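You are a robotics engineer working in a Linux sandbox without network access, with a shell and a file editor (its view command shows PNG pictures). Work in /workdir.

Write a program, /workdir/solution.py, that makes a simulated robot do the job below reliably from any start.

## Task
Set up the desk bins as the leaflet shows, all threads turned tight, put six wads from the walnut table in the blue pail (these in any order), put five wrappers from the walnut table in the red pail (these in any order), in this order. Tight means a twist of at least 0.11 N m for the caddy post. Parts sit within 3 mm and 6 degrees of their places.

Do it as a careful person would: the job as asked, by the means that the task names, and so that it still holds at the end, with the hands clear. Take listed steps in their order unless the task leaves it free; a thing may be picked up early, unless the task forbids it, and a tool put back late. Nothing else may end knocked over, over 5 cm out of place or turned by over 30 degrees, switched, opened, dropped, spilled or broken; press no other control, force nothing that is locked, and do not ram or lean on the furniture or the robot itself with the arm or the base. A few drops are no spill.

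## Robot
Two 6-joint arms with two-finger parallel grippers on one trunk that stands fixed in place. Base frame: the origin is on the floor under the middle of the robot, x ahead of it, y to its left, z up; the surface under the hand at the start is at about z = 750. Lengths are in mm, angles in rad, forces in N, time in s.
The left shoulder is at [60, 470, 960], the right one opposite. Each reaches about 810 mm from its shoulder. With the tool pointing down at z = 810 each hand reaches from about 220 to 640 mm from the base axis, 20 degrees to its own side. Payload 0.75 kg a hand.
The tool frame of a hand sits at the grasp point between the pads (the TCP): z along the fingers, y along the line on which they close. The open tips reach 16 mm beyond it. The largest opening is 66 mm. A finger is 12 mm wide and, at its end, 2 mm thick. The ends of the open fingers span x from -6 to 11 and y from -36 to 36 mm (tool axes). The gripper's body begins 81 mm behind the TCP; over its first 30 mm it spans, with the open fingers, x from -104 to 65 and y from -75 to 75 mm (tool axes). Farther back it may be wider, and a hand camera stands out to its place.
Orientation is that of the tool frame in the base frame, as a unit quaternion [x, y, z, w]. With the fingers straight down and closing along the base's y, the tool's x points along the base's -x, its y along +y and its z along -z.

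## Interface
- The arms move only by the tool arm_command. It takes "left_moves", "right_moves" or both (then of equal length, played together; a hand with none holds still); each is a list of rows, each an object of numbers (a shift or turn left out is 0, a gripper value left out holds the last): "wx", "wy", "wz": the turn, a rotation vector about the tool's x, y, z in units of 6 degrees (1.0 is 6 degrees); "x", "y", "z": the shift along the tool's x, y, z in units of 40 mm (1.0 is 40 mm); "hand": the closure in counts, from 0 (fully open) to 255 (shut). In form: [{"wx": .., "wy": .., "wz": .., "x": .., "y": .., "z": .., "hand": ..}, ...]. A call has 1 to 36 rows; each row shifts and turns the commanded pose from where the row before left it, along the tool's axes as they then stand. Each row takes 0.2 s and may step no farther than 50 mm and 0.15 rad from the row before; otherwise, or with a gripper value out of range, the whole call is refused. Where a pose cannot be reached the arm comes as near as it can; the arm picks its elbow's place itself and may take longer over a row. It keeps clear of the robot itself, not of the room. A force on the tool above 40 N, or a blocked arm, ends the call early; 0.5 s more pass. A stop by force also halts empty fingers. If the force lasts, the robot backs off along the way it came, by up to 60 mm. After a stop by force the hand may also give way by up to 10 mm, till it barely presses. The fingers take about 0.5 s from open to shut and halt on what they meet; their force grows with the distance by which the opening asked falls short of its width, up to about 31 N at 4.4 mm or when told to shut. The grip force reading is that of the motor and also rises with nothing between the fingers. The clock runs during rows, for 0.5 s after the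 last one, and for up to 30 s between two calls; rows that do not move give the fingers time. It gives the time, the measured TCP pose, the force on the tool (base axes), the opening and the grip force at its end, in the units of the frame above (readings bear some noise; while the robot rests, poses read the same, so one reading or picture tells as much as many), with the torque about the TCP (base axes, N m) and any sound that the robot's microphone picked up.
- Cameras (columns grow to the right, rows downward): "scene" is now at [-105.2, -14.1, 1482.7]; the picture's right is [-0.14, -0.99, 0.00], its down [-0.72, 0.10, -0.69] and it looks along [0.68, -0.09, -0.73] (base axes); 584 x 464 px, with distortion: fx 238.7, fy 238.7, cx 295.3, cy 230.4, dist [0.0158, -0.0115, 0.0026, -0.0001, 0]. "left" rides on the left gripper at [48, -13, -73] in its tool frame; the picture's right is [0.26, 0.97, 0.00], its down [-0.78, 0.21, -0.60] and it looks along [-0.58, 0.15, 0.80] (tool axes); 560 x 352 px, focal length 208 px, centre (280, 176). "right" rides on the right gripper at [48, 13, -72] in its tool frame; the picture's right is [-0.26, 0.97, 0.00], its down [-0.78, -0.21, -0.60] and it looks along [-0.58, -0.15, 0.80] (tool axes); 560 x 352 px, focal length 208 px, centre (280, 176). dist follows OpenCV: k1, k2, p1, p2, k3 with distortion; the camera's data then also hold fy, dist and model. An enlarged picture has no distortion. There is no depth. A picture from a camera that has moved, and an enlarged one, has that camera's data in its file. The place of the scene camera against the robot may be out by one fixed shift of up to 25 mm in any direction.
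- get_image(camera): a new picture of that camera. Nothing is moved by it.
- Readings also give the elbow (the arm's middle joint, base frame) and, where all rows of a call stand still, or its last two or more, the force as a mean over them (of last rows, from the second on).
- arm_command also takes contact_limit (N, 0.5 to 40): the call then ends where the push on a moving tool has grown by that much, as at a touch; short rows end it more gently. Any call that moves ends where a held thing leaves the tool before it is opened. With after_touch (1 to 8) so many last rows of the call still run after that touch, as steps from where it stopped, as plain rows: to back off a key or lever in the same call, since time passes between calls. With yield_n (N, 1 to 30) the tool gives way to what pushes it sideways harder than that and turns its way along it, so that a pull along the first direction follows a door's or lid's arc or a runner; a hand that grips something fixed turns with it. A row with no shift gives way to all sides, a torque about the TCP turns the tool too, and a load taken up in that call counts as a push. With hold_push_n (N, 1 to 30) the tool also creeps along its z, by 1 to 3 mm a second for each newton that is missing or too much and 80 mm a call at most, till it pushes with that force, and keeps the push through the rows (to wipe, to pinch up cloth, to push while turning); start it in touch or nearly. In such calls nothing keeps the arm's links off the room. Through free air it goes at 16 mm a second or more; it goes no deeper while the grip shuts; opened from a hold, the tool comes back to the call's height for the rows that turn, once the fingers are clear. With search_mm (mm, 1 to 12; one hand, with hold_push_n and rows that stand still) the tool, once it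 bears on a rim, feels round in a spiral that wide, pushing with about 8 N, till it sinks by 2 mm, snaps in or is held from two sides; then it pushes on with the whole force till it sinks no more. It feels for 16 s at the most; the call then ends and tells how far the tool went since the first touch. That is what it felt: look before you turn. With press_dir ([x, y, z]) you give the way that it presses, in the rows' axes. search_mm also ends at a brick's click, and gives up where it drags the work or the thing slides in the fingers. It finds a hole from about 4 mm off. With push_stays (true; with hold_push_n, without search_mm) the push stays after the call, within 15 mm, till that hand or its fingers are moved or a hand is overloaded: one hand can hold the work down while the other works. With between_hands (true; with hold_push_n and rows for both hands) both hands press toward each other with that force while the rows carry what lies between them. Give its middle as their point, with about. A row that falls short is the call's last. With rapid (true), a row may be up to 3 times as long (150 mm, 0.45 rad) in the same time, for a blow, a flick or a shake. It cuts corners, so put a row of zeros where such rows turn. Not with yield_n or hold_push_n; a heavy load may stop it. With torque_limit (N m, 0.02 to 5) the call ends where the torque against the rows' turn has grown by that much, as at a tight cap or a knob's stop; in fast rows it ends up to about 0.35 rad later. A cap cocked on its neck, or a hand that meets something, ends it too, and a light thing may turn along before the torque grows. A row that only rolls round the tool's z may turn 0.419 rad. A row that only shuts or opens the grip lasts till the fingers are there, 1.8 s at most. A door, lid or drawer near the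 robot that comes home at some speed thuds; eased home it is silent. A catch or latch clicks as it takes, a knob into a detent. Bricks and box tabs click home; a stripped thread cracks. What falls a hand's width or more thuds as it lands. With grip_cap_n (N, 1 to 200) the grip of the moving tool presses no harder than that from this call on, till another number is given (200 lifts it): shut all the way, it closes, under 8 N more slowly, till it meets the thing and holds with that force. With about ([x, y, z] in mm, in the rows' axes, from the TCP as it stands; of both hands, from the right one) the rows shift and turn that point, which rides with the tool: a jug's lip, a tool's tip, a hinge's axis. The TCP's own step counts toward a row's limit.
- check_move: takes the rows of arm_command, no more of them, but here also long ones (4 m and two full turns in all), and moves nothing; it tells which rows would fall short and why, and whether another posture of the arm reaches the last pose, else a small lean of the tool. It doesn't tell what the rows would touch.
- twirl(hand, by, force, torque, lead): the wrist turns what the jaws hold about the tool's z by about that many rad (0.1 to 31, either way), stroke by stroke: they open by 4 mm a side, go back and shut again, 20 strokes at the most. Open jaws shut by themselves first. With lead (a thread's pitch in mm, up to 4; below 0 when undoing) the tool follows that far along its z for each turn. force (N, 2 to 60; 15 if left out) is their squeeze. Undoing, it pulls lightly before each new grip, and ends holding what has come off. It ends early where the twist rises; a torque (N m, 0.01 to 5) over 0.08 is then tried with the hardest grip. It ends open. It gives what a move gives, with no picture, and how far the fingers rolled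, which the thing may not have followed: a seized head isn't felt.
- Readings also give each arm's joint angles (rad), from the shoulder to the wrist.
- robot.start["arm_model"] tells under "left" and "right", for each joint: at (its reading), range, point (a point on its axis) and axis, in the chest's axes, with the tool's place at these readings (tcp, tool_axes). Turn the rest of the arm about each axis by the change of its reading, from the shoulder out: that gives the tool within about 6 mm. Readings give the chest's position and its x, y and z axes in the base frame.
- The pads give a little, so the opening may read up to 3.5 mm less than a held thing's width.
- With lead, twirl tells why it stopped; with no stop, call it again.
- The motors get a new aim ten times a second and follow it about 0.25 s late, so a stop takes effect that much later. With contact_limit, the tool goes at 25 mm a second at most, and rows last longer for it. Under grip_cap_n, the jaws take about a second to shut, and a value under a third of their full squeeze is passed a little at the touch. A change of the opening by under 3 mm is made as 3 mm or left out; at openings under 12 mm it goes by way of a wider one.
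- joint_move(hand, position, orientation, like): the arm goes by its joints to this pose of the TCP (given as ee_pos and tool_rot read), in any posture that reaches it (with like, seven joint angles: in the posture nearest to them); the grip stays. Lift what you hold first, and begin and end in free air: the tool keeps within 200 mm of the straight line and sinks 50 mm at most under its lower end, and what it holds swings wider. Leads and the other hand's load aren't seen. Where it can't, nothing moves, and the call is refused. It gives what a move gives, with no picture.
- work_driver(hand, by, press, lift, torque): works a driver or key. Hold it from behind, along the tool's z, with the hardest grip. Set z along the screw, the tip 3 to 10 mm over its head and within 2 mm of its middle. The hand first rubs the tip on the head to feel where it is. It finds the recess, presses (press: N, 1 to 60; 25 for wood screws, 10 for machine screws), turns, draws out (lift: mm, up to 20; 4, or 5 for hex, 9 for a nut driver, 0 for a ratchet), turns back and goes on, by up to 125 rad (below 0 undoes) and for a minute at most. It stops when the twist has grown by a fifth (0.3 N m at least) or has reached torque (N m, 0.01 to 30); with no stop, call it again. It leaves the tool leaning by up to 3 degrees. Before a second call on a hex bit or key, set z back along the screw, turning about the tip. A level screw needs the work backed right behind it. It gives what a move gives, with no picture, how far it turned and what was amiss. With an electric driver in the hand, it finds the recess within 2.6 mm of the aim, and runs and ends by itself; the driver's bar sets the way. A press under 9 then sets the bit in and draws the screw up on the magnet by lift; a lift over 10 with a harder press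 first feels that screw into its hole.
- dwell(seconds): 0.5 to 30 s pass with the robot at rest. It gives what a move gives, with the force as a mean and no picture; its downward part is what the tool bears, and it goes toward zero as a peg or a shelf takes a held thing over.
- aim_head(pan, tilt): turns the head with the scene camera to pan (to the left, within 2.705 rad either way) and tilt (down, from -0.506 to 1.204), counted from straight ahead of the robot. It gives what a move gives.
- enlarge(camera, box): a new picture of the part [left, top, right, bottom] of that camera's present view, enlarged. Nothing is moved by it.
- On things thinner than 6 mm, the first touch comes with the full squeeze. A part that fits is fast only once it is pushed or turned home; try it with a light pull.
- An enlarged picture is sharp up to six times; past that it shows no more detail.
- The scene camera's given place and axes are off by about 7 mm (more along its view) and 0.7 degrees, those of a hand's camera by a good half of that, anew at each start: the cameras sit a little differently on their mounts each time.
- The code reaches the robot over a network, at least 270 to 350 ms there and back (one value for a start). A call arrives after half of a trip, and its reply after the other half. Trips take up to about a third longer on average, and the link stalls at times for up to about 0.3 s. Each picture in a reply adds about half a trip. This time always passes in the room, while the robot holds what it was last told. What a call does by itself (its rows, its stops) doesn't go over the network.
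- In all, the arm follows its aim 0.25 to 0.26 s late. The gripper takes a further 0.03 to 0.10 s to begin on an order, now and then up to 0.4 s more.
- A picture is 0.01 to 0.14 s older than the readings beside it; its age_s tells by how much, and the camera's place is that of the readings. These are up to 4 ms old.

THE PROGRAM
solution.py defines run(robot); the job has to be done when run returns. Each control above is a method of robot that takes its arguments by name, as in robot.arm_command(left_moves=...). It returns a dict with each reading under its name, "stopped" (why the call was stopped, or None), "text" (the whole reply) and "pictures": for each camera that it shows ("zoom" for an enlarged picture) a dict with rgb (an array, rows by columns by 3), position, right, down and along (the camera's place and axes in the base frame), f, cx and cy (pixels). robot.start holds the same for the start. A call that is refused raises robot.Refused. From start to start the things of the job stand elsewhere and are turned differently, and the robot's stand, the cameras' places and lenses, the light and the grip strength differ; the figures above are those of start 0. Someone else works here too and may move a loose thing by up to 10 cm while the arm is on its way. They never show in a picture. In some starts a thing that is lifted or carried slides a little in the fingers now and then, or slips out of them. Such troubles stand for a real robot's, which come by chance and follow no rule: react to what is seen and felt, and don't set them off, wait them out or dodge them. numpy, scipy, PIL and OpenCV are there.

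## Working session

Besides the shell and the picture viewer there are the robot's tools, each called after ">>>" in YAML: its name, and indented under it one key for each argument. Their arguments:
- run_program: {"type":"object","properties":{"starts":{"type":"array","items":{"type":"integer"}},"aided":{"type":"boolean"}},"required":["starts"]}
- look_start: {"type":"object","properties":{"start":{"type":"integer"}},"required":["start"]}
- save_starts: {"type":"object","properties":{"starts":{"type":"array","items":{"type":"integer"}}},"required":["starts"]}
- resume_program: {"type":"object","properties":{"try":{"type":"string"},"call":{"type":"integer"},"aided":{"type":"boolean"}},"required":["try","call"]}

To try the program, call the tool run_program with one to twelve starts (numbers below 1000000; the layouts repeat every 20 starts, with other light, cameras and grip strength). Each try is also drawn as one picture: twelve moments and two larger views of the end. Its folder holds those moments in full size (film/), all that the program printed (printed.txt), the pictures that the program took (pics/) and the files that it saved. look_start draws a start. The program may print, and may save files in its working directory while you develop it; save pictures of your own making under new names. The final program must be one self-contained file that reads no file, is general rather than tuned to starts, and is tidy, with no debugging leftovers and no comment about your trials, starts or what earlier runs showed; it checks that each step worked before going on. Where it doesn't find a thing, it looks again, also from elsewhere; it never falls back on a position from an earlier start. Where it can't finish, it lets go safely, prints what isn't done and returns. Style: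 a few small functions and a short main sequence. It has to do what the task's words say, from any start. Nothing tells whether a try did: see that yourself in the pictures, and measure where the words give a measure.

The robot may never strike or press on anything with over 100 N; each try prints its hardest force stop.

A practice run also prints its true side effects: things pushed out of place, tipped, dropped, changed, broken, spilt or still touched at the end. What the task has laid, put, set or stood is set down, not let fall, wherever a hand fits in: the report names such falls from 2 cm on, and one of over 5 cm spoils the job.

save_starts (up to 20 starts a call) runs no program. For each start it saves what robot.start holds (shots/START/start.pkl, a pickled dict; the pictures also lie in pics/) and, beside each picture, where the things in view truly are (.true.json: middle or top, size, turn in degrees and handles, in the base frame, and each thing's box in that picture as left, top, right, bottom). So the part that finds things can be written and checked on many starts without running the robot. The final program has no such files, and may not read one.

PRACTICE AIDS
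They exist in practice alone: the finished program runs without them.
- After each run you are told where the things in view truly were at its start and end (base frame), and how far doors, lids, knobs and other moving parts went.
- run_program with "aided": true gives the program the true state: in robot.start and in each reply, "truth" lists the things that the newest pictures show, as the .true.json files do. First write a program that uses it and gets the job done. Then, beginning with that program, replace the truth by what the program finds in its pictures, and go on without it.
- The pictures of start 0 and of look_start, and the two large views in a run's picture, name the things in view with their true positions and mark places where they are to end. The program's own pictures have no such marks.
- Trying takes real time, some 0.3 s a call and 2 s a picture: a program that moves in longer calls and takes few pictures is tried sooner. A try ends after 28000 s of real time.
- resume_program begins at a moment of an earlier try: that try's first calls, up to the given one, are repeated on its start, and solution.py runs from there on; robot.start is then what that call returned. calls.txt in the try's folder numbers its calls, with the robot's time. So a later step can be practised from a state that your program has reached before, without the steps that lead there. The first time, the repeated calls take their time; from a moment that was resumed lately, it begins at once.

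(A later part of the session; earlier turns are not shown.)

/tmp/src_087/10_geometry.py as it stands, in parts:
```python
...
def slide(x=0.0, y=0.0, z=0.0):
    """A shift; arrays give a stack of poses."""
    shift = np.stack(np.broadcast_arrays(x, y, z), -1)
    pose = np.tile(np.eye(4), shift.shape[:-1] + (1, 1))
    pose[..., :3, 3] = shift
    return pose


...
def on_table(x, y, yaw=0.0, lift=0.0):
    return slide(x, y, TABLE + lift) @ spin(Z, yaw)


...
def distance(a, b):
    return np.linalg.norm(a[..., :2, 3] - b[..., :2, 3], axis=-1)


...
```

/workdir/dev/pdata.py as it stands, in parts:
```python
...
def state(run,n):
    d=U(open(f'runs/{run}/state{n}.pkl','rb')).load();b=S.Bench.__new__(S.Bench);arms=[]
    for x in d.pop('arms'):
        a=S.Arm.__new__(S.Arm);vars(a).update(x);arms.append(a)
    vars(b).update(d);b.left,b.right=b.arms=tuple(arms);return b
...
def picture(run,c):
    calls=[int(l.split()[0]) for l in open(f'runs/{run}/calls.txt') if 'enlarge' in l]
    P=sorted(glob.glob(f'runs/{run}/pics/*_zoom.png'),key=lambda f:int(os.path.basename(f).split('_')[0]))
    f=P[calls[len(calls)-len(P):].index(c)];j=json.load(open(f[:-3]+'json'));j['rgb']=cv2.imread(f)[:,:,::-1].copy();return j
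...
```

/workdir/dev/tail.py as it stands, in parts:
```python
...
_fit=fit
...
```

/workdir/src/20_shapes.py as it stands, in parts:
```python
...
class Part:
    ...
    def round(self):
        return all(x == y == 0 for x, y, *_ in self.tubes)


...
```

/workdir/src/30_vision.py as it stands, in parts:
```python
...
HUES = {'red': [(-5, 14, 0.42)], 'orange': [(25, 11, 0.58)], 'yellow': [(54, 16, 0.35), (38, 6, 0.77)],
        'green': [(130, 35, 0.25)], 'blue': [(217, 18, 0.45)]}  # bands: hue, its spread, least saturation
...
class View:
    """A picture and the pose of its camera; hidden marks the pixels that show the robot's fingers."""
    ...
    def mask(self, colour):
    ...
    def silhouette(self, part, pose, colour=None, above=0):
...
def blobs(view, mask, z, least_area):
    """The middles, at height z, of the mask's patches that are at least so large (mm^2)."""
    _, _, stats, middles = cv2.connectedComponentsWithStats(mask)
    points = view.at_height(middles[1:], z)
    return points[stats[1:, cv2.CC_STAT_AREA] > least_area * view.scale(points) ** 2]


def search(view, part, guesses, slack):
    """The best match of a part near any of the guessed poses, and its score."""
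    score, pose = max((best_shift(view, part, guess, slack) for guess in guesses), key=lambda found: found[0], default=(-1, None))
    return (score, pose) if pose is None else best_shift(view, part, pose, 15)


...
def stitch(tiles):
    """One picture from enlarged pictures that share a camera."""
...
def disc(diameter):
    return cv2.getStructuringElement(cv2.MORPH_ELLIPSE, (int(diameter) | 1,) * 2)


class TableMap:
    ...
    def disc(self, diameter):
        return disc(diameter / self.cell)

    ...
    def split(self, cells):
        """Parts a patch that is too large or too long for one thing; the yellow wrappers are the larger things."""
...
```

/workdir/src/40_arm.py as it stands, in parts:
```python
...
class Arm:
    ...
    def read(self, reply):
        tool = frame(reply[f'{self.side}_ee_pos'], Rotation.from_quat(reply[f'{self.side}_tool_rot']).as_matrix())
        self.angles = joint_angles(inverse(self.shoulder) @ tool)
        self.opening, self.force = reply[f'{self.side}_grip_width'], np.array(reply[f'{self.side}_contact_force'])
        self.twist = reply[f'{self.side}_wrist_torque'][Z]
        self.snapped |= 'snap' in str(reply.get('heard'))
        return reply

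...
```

```bash
cd /workdir && W=520 dev/pic.py 093_start187:15,606,609,610,611,690 3; cp /tmp/m.png /tmp/m1.png; sed -n 816,863p runs/093_start187/trace.txt | cut -c1-120 | grep -v "arm_c\|joint"; sed -n 49,75p runs/093_start187/trace.txt | cut -c1-140 | grep fit
```

```text
[604]   fit caddy <[335.6  -9.7 750. ] y-89.6 t0.0> d [0.2 0.  0.  0.  0.  0.1] share 0.53
[605]   fit caddy <[335.6  -9.7 750. ] y-89.6 t0.0> d [-4.6 -0.   0.   0.   0.   0.3] share 0.58
[606]   fit red sign <[275.8 -89.8 758. ] y-89.8 t0.0> d [ 0.2  0.3  0.  -0.   0.  -0.2] share 1.00
[606] checkpoint put the red sign in 606
[606] STEP put the blue sign in
[606] > pick_for blue sign . right a(1, 4, 4)
[606] ! pick_for the blue sign is not to be seen
[606] ## trouble mount blue sign . : the blue sign is not to be seen
[606] checkpoint trouble 606
[606] > recover
[610]   fit caddy <[335.7  -9.7 750. ] y-89.6 t0.0> d [0.1 0.1 0.  0.  0.  0. ] share 0.54
[611]   fit caddy <[335.5  -9.7 750. ] y-89.7 t0.0> d [-4.7 -0.   0.   0.  -0.   0.3] share 0.54
[611] > pick_for blue sign . right a(1, 4, 4)
[611] > look_down_on <[520.   0. 750.] y0.0 t0.0>
[613] > look_down_on <[340. 290. 750.] y0.0 t0.0>
[615] > look_down_on <[ 340. -290.  750.] y0.0 t0.0>
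[619] > look_down_on <[600. 280. 750.] y0.0 t0.0>
[623] > look_down_on <[ 600. -280.  750.] y0.0 t0.0>
[627] > look_down_on <[360. 540. 750.] y0.0 t0.0>
[631] > look_down_on <[ 360. -540.  750.] y0.0 t0.0>
[635] > look_down_on <[620. 540. 750.] y0.0 t0.0>
[639] > look_down_on <[ 620. -540.  750.] y0.0 t0.0>
[643] ! pick_for the blue sign is not to be seen
[64]   fit caddy <[ 624.4 -106.4  750. ] y-89.8 t0.0> d [-0.2  0.1 -0.   0.  -0.  -0. ] share 0.86
[65]   fit red sign <[ 398.9 -513.4  758. ] y-65.3 t0.0> d [ 0.1 -0.2 -0.   0.   0.  -0.2] share 0.99
[66]   fit blue sign <[ 430.6 -499.   758. ] y-65.4 t0.0> d [-0.3  0.3 -0.   0.   0.  -0.2] share 0.86
[70]   fit caddy <[ 610.8 -118.4  750. ] y-89.7 t0.0> d [ 0.2 -0.1 -0.   0.  -0.   0. ] share 0.84
[71]   fit red sign <[ 385.1 -525.3  758. ] y-65.3 t0.0> d [ 0.1 -0.2 -0.   0.   0.  -0.2] share 0.99
[73]   fit knob <[293.8 -16.9 750. ] y-0.0 t0.0> d [-1.7 -1.6  0.  -0.   0.  -0. ] share 1.00
[81]   fit knob <[330.1 331.6 774.8] y45.0 t0.2> d [-0.7 -0.1  2.2 -0.4 -0.3 -0. ] share 1.00
```

View /tmp/m1.png

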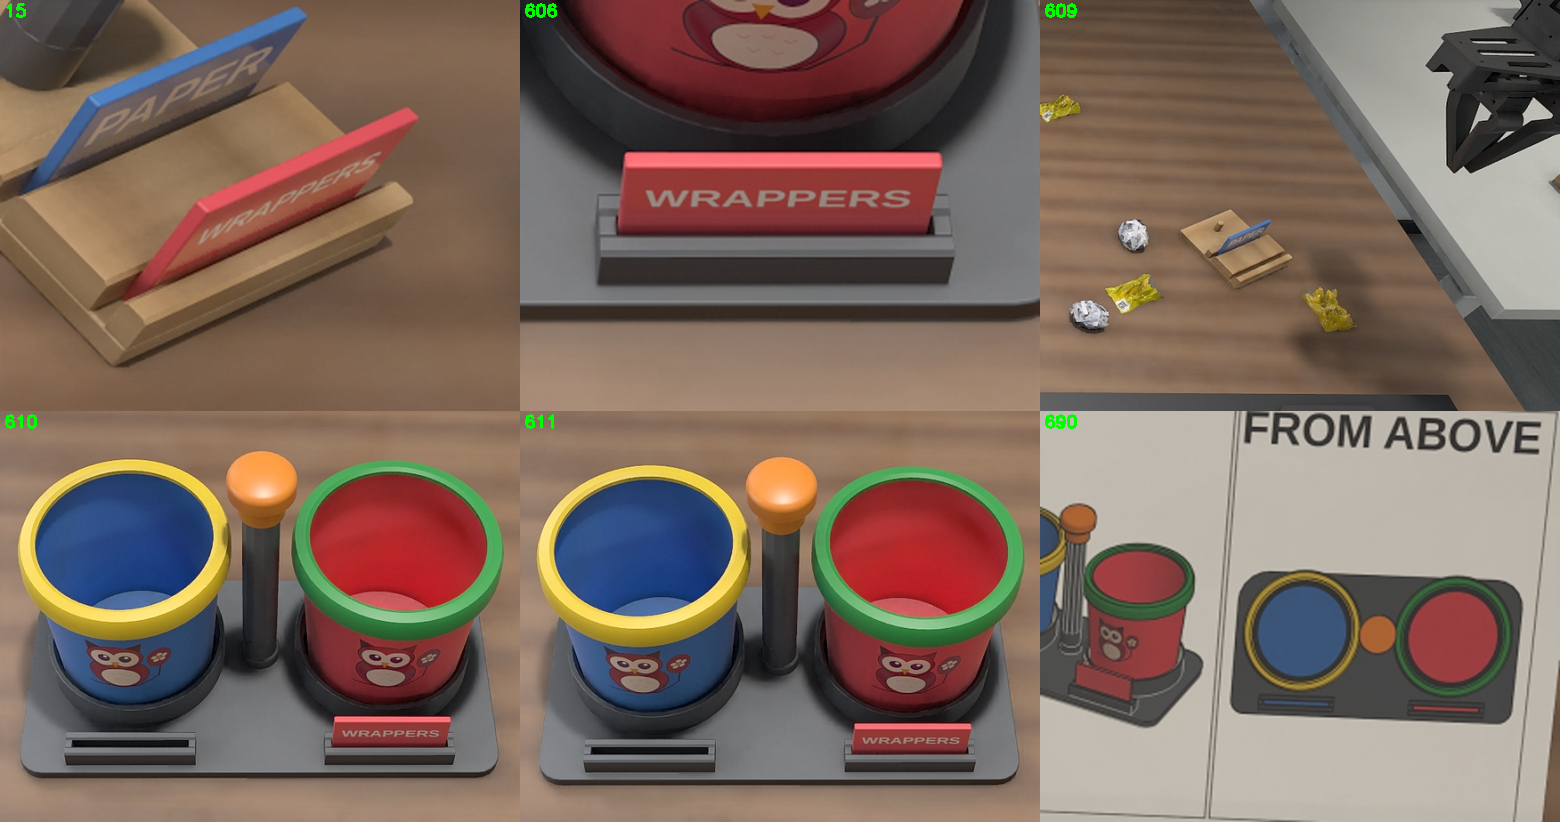

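```bash
cd /workdir && sed -n '/^def stitch/,$p' src/30_vision.py; cat >> dev/pdata.py <<'E'
def overview(run,b,c):
    """c: call of the first tile"""
    return S.View(S.stitch([picture(run,c+k) for k in range(3)]),b.wide.pose)
E
cat > /tmp/r.py <<'E'
exec(open('/workdir/dev/pdata.py').read())
from multiprocessing import Pool
def job(f):
    run=f.split('/')[1];txt=open(f).read()
    m=re.search(r'checkpoint put the red sign in (\d+)',txt)
    if not m: return []
    n=int(m[1]);b=state(run,n)
    cs=[int(x) for x in re.findall(r'\[(\d+)\]\s+fit caddy',txt) if n-3<int(x)<=n]
    try: v=overview(run,b,cs[0]-3)
    except Exception as e: return []
    part=S.BLUE_SIGN;pose=b.poses[S.RACK]@S.slide(z=8);out=[run,part in b.poses]
    a=cv2.erode(v.silhouette(part,pose,None,part.sunk),S.disc(3));h=v.hsv[a>0];out+=[np.median(h[:,0]).round(),np.percentile(h[:,1],[25,50,75])]
    for band in((217,18,.45),(220,22,.33),(222,25,.25),(225,30,.2)):
        S.HUES['blue']=[band];v.masks={}
        seeds=S.blobs(v,v.mask('blue'),S.TABLE+8+32,250);seeds=[s for s in seeds if 230<s[0]<740 and abs(s[1])<700 and np.hypot(s[0]-350,s[1]-60)>140]
        F=[S.search(v,part,[S.on_table(*s[:2],yaw,8) for yaw in part.yaws],part.radius+20) for s in seeds]
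        good=[f for f in F if S.distance(f[1],pose)<20];bad=[f for f in F if S.distance(f[1],pose)>=20 and f[0]>.25]
        g=max(good,key=lambda f:f[0],default=None)
        out.append(f"| {g[0]:.2f} {S._fit([(v,part)],g[1],S.ON_TABLE)[1]:.2f}" if g else '| ---- ----');out.append(f"rack {S._fit([(v,part)],pose,S.ON_TABLE)[1]:.2f}")
        out.append(' '.join(f'({f[0]:.2f} {S._fit([(v,part)],f[1],S.ON_TABLE)[1]:.2f})' for f in bad))
    return [out]
np.set_printoptions(precision=2)
F=sorted(sum((glob.glob(f'runs/{p}*/trace.txt') for p in ('086','090','092','093')),[]))
with Pool(2) as P: R=sum(P.map(job,F),[])
for r in sorted(R,key=lambda r:r[3][1]): print(*r)
E
time python3 /tmp/r.py
```

```text
def stitch(tiles):
    """One picture from enlarged pictures that share a camera."""
    f = tiles[0]['f']
    corners = np.array([(np.array(corner) - [tile['cx'], tile['cy']]) * f / tile['f']
                        for tile in tiles for corner in ((0, 0), tile['rgb'].shape[1::-1])])
    cx, cy = -corners.min(0)
    rgb = np.zeros((*np.ptp(corners, axis=0).astype(int)[::-1], 3), np.uint8)
    for tile in tiles:
        k = f / tile['f']
        warp = np.array([[k, 0, cx - 0.5 - k * (tile['cx'] - 0.5)], [0, k, cy - 0.5 - k * (tile['cy'] - 0.5)]])
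        cv2.warpAffine(tile['rgb'], warp, rgb.shape[1::-1], rgb, borderMode=cv2.BORDER_TRANSPARENT)
    return dict(tiles[0], rgb=rgb, cx=cx, cy=cy)


def disc(diameter):
    return cv2.getStructuringElement(cv2.MORPH_ELLIPSE, (int(diameter) | 1,) * 2)


class TableMap:
    """A view redrawn as from straight above, at the height of the litter, without the parts that are known."""

    def __init__(self, view, xs, ys, known, whole_table=False):
        self.eye, self.cell = view.pose[:3, 3], 1.5 if whole_table else 0.5
        grid = np.meshgrid(np.arange(*xs, self.cell), np.arange(*ys, self.cell), [TABLE + 12], indexing='ij')
        self.points = np.stack(grid, -1)[:, :, 0]
        pixels = view.project(self.points)
        blur = 0.4 * self.cell * view.scale(self.points.mean((0, 1)))
        rgb = cv2.GaussianBlur(view.rgb, (0, 0), blur) if blur > 0.8 else view.rgb
        colour = np.log((8 if whole_table else 30) + sample(rgb, pixels))
        covered = view.hidden | (view.hsv[..., 2] < 0.5)
        for part, pose in known.items():
            covered |= view.silhouette(part, pose)
        self.open = 1 - cv2.dilate(sample(covered, pixels, 1), self.disc(13 if whole_table else 7))
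        if whole_table:
            self.sides = self.find_sides(colour)
            self.open &= (self.points[..., 1] > self.sides[0]) & (self.points[..., 1] < self.sides[1])
        self.light = colour.mean(2)
        grain = abs(self.light - cv2.GaussianBlur(self.light, (0, 0), 2.5))
        self.rough = (cv2.GaussianBlur(grain, (0, 0), 2) > (0.04 if whole_table else 0.025)) & self.open
        self.yellow = sample(view.mask('yellow'), pixels)
        self.bare = self.open & (1 - cv2.morphologyEx(self.rough, cv2.MORPH_OPEN, self.disc(10)))

    def disc(self, diameter):
        return disc(diameter / self.cell)

    def find_sides(self, colour):
        """The y of the table's right and left edge."""
        steps = np.linalg.norm(np.roll(colour, 4, 1) - np.roll(colour, -4, 1), axis=2)
        edges = self.points[0, np.ma.median(np.ma.array(steps, mask=self.open == 0), axis=0).filled(1) > 0.13, 1]
        return max(edges[edges < -430], default=TABLE_Y[0]), min(edges[edges > 430], default=TABLE_Y[1])

    def leaflet(self):
        """Points on the largest patterned thing at the back of the table, without what lies before its straight foot."""
        behind = (self.points[..., 0] > 640) & (abs(self.points[..., 1]) < 470)
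        _, labels, stats, _ = cv2.connectedComponentsWithStats(self.rough & behind)
        cells = labels == 1 + np.argmax(np.r_[stats[1:, cv2.CC_STAT_AREA], 0])
        if cells.sum() < 2500:
            return np.empty((0, 2))
        points, foot = self.points[cells][:, :2], self.points[cells & (cells.cumsum(0) == 1)][:, :2]
        normals = spin(Z, np.arange(-30, 30, 0.5) * DEG)[:, :2, X]
        levels = normals @ foot.T
        support = (abs(levels[:, :, None] - levels[:, None]) < 2).sum(2)
        best = np.unravel_index(support.argmax(), support.shape)
        return points[points @ normals[best[0]] > levels[best] - 2]

    def litter(self, leaflet):
        """The kind and pose of each crumpled thing outside the leaflet's outline."""
        outside = depth_in(leaflet, self.points[..., :2].reshape(-1, 2)).reshape(self.open.shape) < -2
        solid = cv2.morphologyEx((self.rough | self.yellow & self.open) & outside, cv2.MORPH_CLOSE, self.disc(8))
        count, labels = cv2.connectedComponents(cv2.morphologyEx(solid, cv2.MORPH_OPEN, self.disc(19)))
        for label in range(1, count):
            patch = labels == label
            around = self.light[(cv2.dilate(patch.astype(np.uint8), self.disc(22)) > patch) & (self.open > 0)]
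            for cells in self.split(np.argwhere(patch)):
                points, yellow, light = (layer[tuple(cells.T)] for layer in (self.points, self.yellow, self.light))
                middle = points.mean(0)
                smear = 5 * (middle - self.eye)[:2] / (middle - self.eye)[2]
                sizes, axes = np.linalg.eigh(np.cov(points[:, :2].T) - np.outer(smear, smear))
                pale = len(around) and np.percentile(light, 85) > np.median(around) + 0.05
                if len(cells) * self.cell ** 2 > 600 and sizes[1] < 28 ** 2 and (pale or yellow.mean() > 0.22):
                    yield 'wrapper' if yellow.mean() > 0.22 else 'wad', on_table(*middle[:2], np.arctan2(axes[1, 1], axes[0, 1]))

    def split(self, cells):
        """Parts a patch that is too large or too long for one thing; the yellow wrappers are the larger things."""
        cell = self.cell / (1.15 if self.yellow[tuple(cells.T)].mean() > 0.4 else 1)
        width, length = np.sqrt(abs(np.linalg.eigvalsh(np.cov(cells.T)))) * cell
        count = max(int(len(cells) * cell ** 2 / 2400 + 0.4), 1 + (width > 8 and 24 < length < 40))
        if not 2 <= count <= 4:
            return [cells]
        labels = cv2.kmeans(cells.astype(np.float32), count, None, (cv2.TERM_CRITERIA_MAX_ITER, 20, 0), 3, cv2.KMEANS_PP_CENTERS)[1]
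        return [cells[labels[:, 0] == k] for k in range(count)]

    def bare_spots(self, radius):
        """Places with nothing but table for that far round."""
        room = cv2.distanceTransform(np.pad(self.bare.astype(np.uint8), 1), cv2.DIST_L2, 5)[1:-1, 1:-1] * self.cell
        return self.points[::14, ::14][room[::14, ::14] > radius][:, :2]

real	0m1.754s
user	0m2.489s
sys	0m0.223s
```

```bash
cd /workdir && sed -i 's/except Exception as e: return \[\]/except Exception as e: print(run,repr(e));return []/' /tmp/r.py && python3 /tmp/r.py 2>&1 | head -5
```

```text
086_start139 AttributeError("'dict' object has no attribute 'pose'")
086_start140 AttributeError("'dict' object has no attribute 'pose'")
086_start142 AttributeError("'dict' object has no attribute 'pose'")
086_start143 AttributeError("'dict' object has no attribute 'pose'")
086_start145 AttributeError("'dict' object has no attribute 'pose'")
```

```bash
cd /workdir && wc -l src/* && cat src/50_bench.py
```

```text
    99 src/10_geometry.py
   134 src/20_shapes.py
   318 src/30_vision.py
   274 src/40_arm.py
   142 src/50_bench.py
   221 src/60_routes.py
   362 src/70_handling.py
    66 src/72_raking.py
    94 src/75_caddy.py
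   307 src/80_steps.py
    98 src/85_litter.py
    79 src/90_main.py
  2194 total
# ---------------------------------------------------------------- what is where on the table

LOOSE = (BLUE_PAIL, RED_PAIL, YELLOW_RING, GREEN_RING, KNOB, RED_SIGN, BLUE_SIGN, POST)


class Bench:
    """The robot, and the poses of all things as they were last seen."""

    def __init__(self, robot):
        self.robot = robot
        self.left, self.right = self.arms = Arm(robot, 'left'), Arm(robot, 'right')
        self.poses, self.mounted = {}, set()
        self.wide = self.map = None
        self.decoys = []  # places where the table only looks like litter to the scene camera
        self.failures, self.chance = 0, np.random.default_rng(0)
        self.leaflet = np.array([[TABLE_X[1], -100], [TABLE_X[1], 100], [TABLE_X[1] + 50, 0]])

    def vary(self, spread, count):
        """Random numbers that grow with the failures of the present step, so that no try repeats the last."""
        return self.chance.normal(0, spread * min(self.failures, 3), count)

    def aim_head(self):
        self.robot.aim_head(pan=0, tilt=0.85)
        picture = self.robot.get_image(camera='scene')['pictures']['scene']
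        self.wide = View(picture, camera_pose(picture))

    def scene_view(self, picture):
        view = View(picture, self.wide.pose)
        for arm in self.arms:
            arm.hide(view, whole_arm=True)
        return view

    def look(self, points, margin=4):
        """An enlarged view of these points from the scene camera."""
        return self.scene_view(zoom(self.robot, 'scene', self.wide, self.wide.project(points), margin))

    def overview(self):
        pixels = self.wide.project(block(TABLE_X, TABLE_Y, (TABLE, TABLE + 20)))
        (left, top), (right, bottom) = np.clip([pixels.min(0), pixels.max(0)], 0, self.wide.rgb.shape[1::-1])
        cuts = np.linspace(left, right, 4)
        tiles = [zoom(self.robot, 'scene', self.wide, np.array([[a, top - 6], [b, bottom]]), 3) for a, b in zip(cuts, cuts[1:])]
        return self.scene_view(stitch(tiles))

    def place_caddy(self, pose):
        self.poses[CADDY] = on_table(*pose[:2, 3], yaw_of(pose))
        self.poses.update({part: self.poses[CADDY] @ SEATS[part] for part in self.mounted})

    def shape(self, part):
        """The part as it shows now."""
        if part is CADDY:
            return assembly(self.mounted)
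        if RING_OF.get(part) in self.mounted:
            part_to_ring = inverse(SEATS[part]) @ SEATS[RING_OF[part]]
            pieces = part.pieces + [piece.moved(part_to_ring) for piece in RING_OF[part].pieces]
            return replace(part, pieces=pieces, sunk=hidden_foot(part))
        return replace(part, sunk=hidden_foot(part)) if part in self.mounted else part

    def find_caddy(self, view, spread=ON_TABLE):
        """The caddy's pose: near where it was, or else where its blue and its red side show."""
        shape = self.shape(CADDY)
        sides = (blobs(view, view.mask(part.colour), TABLE + (75 if part in self.mounted else PLATE), 900) for part in PAILS)
        guesses = [on_table(*(blue + red)[:2] / 2, np.arctan2(*(red - blue)[1::-1])) @ slide(y=-WELL_Y)
                   for blue, red in itertools.product(*sides) if abs(np.linalg.norm((red - blue)[:2]) - 2 * WELL_X) < 25]
        best, best_share = None, 0.4
        for guess in (self.poses.get(CADDY), search(view, shape, guesses, 20)[1]):
            if guess is not None and best_share < 0.6:
                pose, share = fit([(self.look(apply(guess, shape.corners)), shape)], guess, spread, (10, 7, 4, 2) * 2 + (1.2, 1.2))
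                if share > best_share:
                    best, best_share = pose, share
        if best is None:
            raise Trouble('the caddy is not to be seen')
        return best

    def find(self, part, view):
        """The pose of a loose part wherever the view shows it; or None."""
        lift = RACK_FLOOR if part.sunk else 0
        seeds = blobs(view, view.mask(part.colour), TABLE + lift + (part.height + part.sunk) / 2, 250)
        if part is POST and BLUE_SIGN in self.poses:
            seeds = np.vstack([seeds, apply(self.poses[BLUE_SIGN], [0, 35, 0])])
        seeds = [seed for seed in seeds if TABLE_X[0] < seed[0] < TABLE_X[1] and TABLE_Y[0] < seed[1] < TABLE_Y[1]]
        found = [search(view, part, [on_table(*seed[:2], yaw, lift) for yaw in part.yaws], part.radius + 20) for seed in seeds]
        least = 0.45 - 0.07 * min(self.failures, 4)  # a hand's camera will check a doubtful match
        right, left = self.map.sides if self.map else TABLE_Y
        for _, guess in sorted((hit for hit in found if hit[0] > 0.25), key=lambda hit: (not right < hit[1][1, 3] < left, -hit[0])):
            pose, share = fit([(view, part)], guess, ON_TABLE)
            if least - 0.15 < share < 0.55:
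                pose, share = fit([(self.look(apply(pose, part.corners), 8), part)], pose, ON_TABLE)
            if share > least:
                return pose
        return None

    def survey(self):
        """Looks at the whole table and finds the loose parts and the litter anew, but for what an arm hides."""
        view = self.overview()
        caddy = self.find_caddy(view)
        self.poses = {part: pose for part, pose in self.poses.items() if part not in (self.left.load, self.right.load)
                      and (part in (CADDY, RACK) or (view.silhouette(part, pose) & view.hidden).any())}
        self.place_caddy(caddy)
        self.note_parts(view)
        for part, offset in ((BLUE_SIGN, 0), (RED_SIGN, 35)):
            if part in self.poses and part not in self.mounted:
                self.poses[RACK] = self.poses[part] @ slide(0, offset, -RACK_FLOOR)
        if BLUE_SIGN not in self.poses and RED_SIGN in self.poses and RED_SIGN not in self.mounted:
            self.poses[BLUE_SIGN] = self.poses[RACK] @ slide(z=RACK_FLOOR)  # hidden behind the red one
        self.map = TableMap(view, TABLE_X, TABLE_Y, self.poses, whole_table=True)
        self.leaflet = cv2.convexHull(np.vstack([self.leaflet, self.map.leaflet()]).astype(np.float32))[:, 0]
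        self.note_litter(self.map, self.decoys)

    def note_parts(self, view):
        """Seeks the loose parts that are missing; each known part's colours are first taken out of the view."""
        missing = [part for part in LOOSE if part not in (*self.poses, *self.mounted, self.left.load, self.right.load)]
        for part in (*self.kit(), *missing):
            pose = self.poses[part] if part in self.poses else self.find(part, view)
            if pose is not None and part is not RACK:
                self.poses[part] = pose
                area = cv2.dilate(view.silhouette(part, pose, above=part.sunk), disc(5))
                for colour in {piece.colour for piece in part.pieces}:
                    view.mask(colour)[area > 0] = 0

    def note_litter(self, table_map, passed_over=()):
        known = [*passed_over, *(self.poses[piece] for piece in self.litter('wad', 'wrapper'))]
        for name, pose in table_map.litter(self.leaflet):
            if TABLE_X[0] < pose[0, 3] < TABLE_X[1] - 60 and all(distance(pose, other) > 38 for other in known):
                self.poses[scrap(name)] = pose

    def kit(self):
        return {part: pose for part, pose in self.poses.items() if part in (CADDY, RACK, *LOOSE)}

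    def room(self, changes=()):
        """The room as it is, or with some things elsewhere or, for None, gone."""
        changes = dict(changes)
        if CADDY in changes:
            changes.update({part: None if changes[CADDY] is None else changes[CADDY] @ SEATS[part] for part in self.mounted})
        return Room({part: pose for part, pose in {**self.poses, **changes}.items() if pose is not None}, self.leaflet)

    def arm_for(self, part):
        return self.left if part in (KNOB, BLUE_PAIL, YELLOW_RING) or part.name == 'wad' else self.right

    def litter(self, *names):
        return [part for part in self.poses if part.name in names]
```

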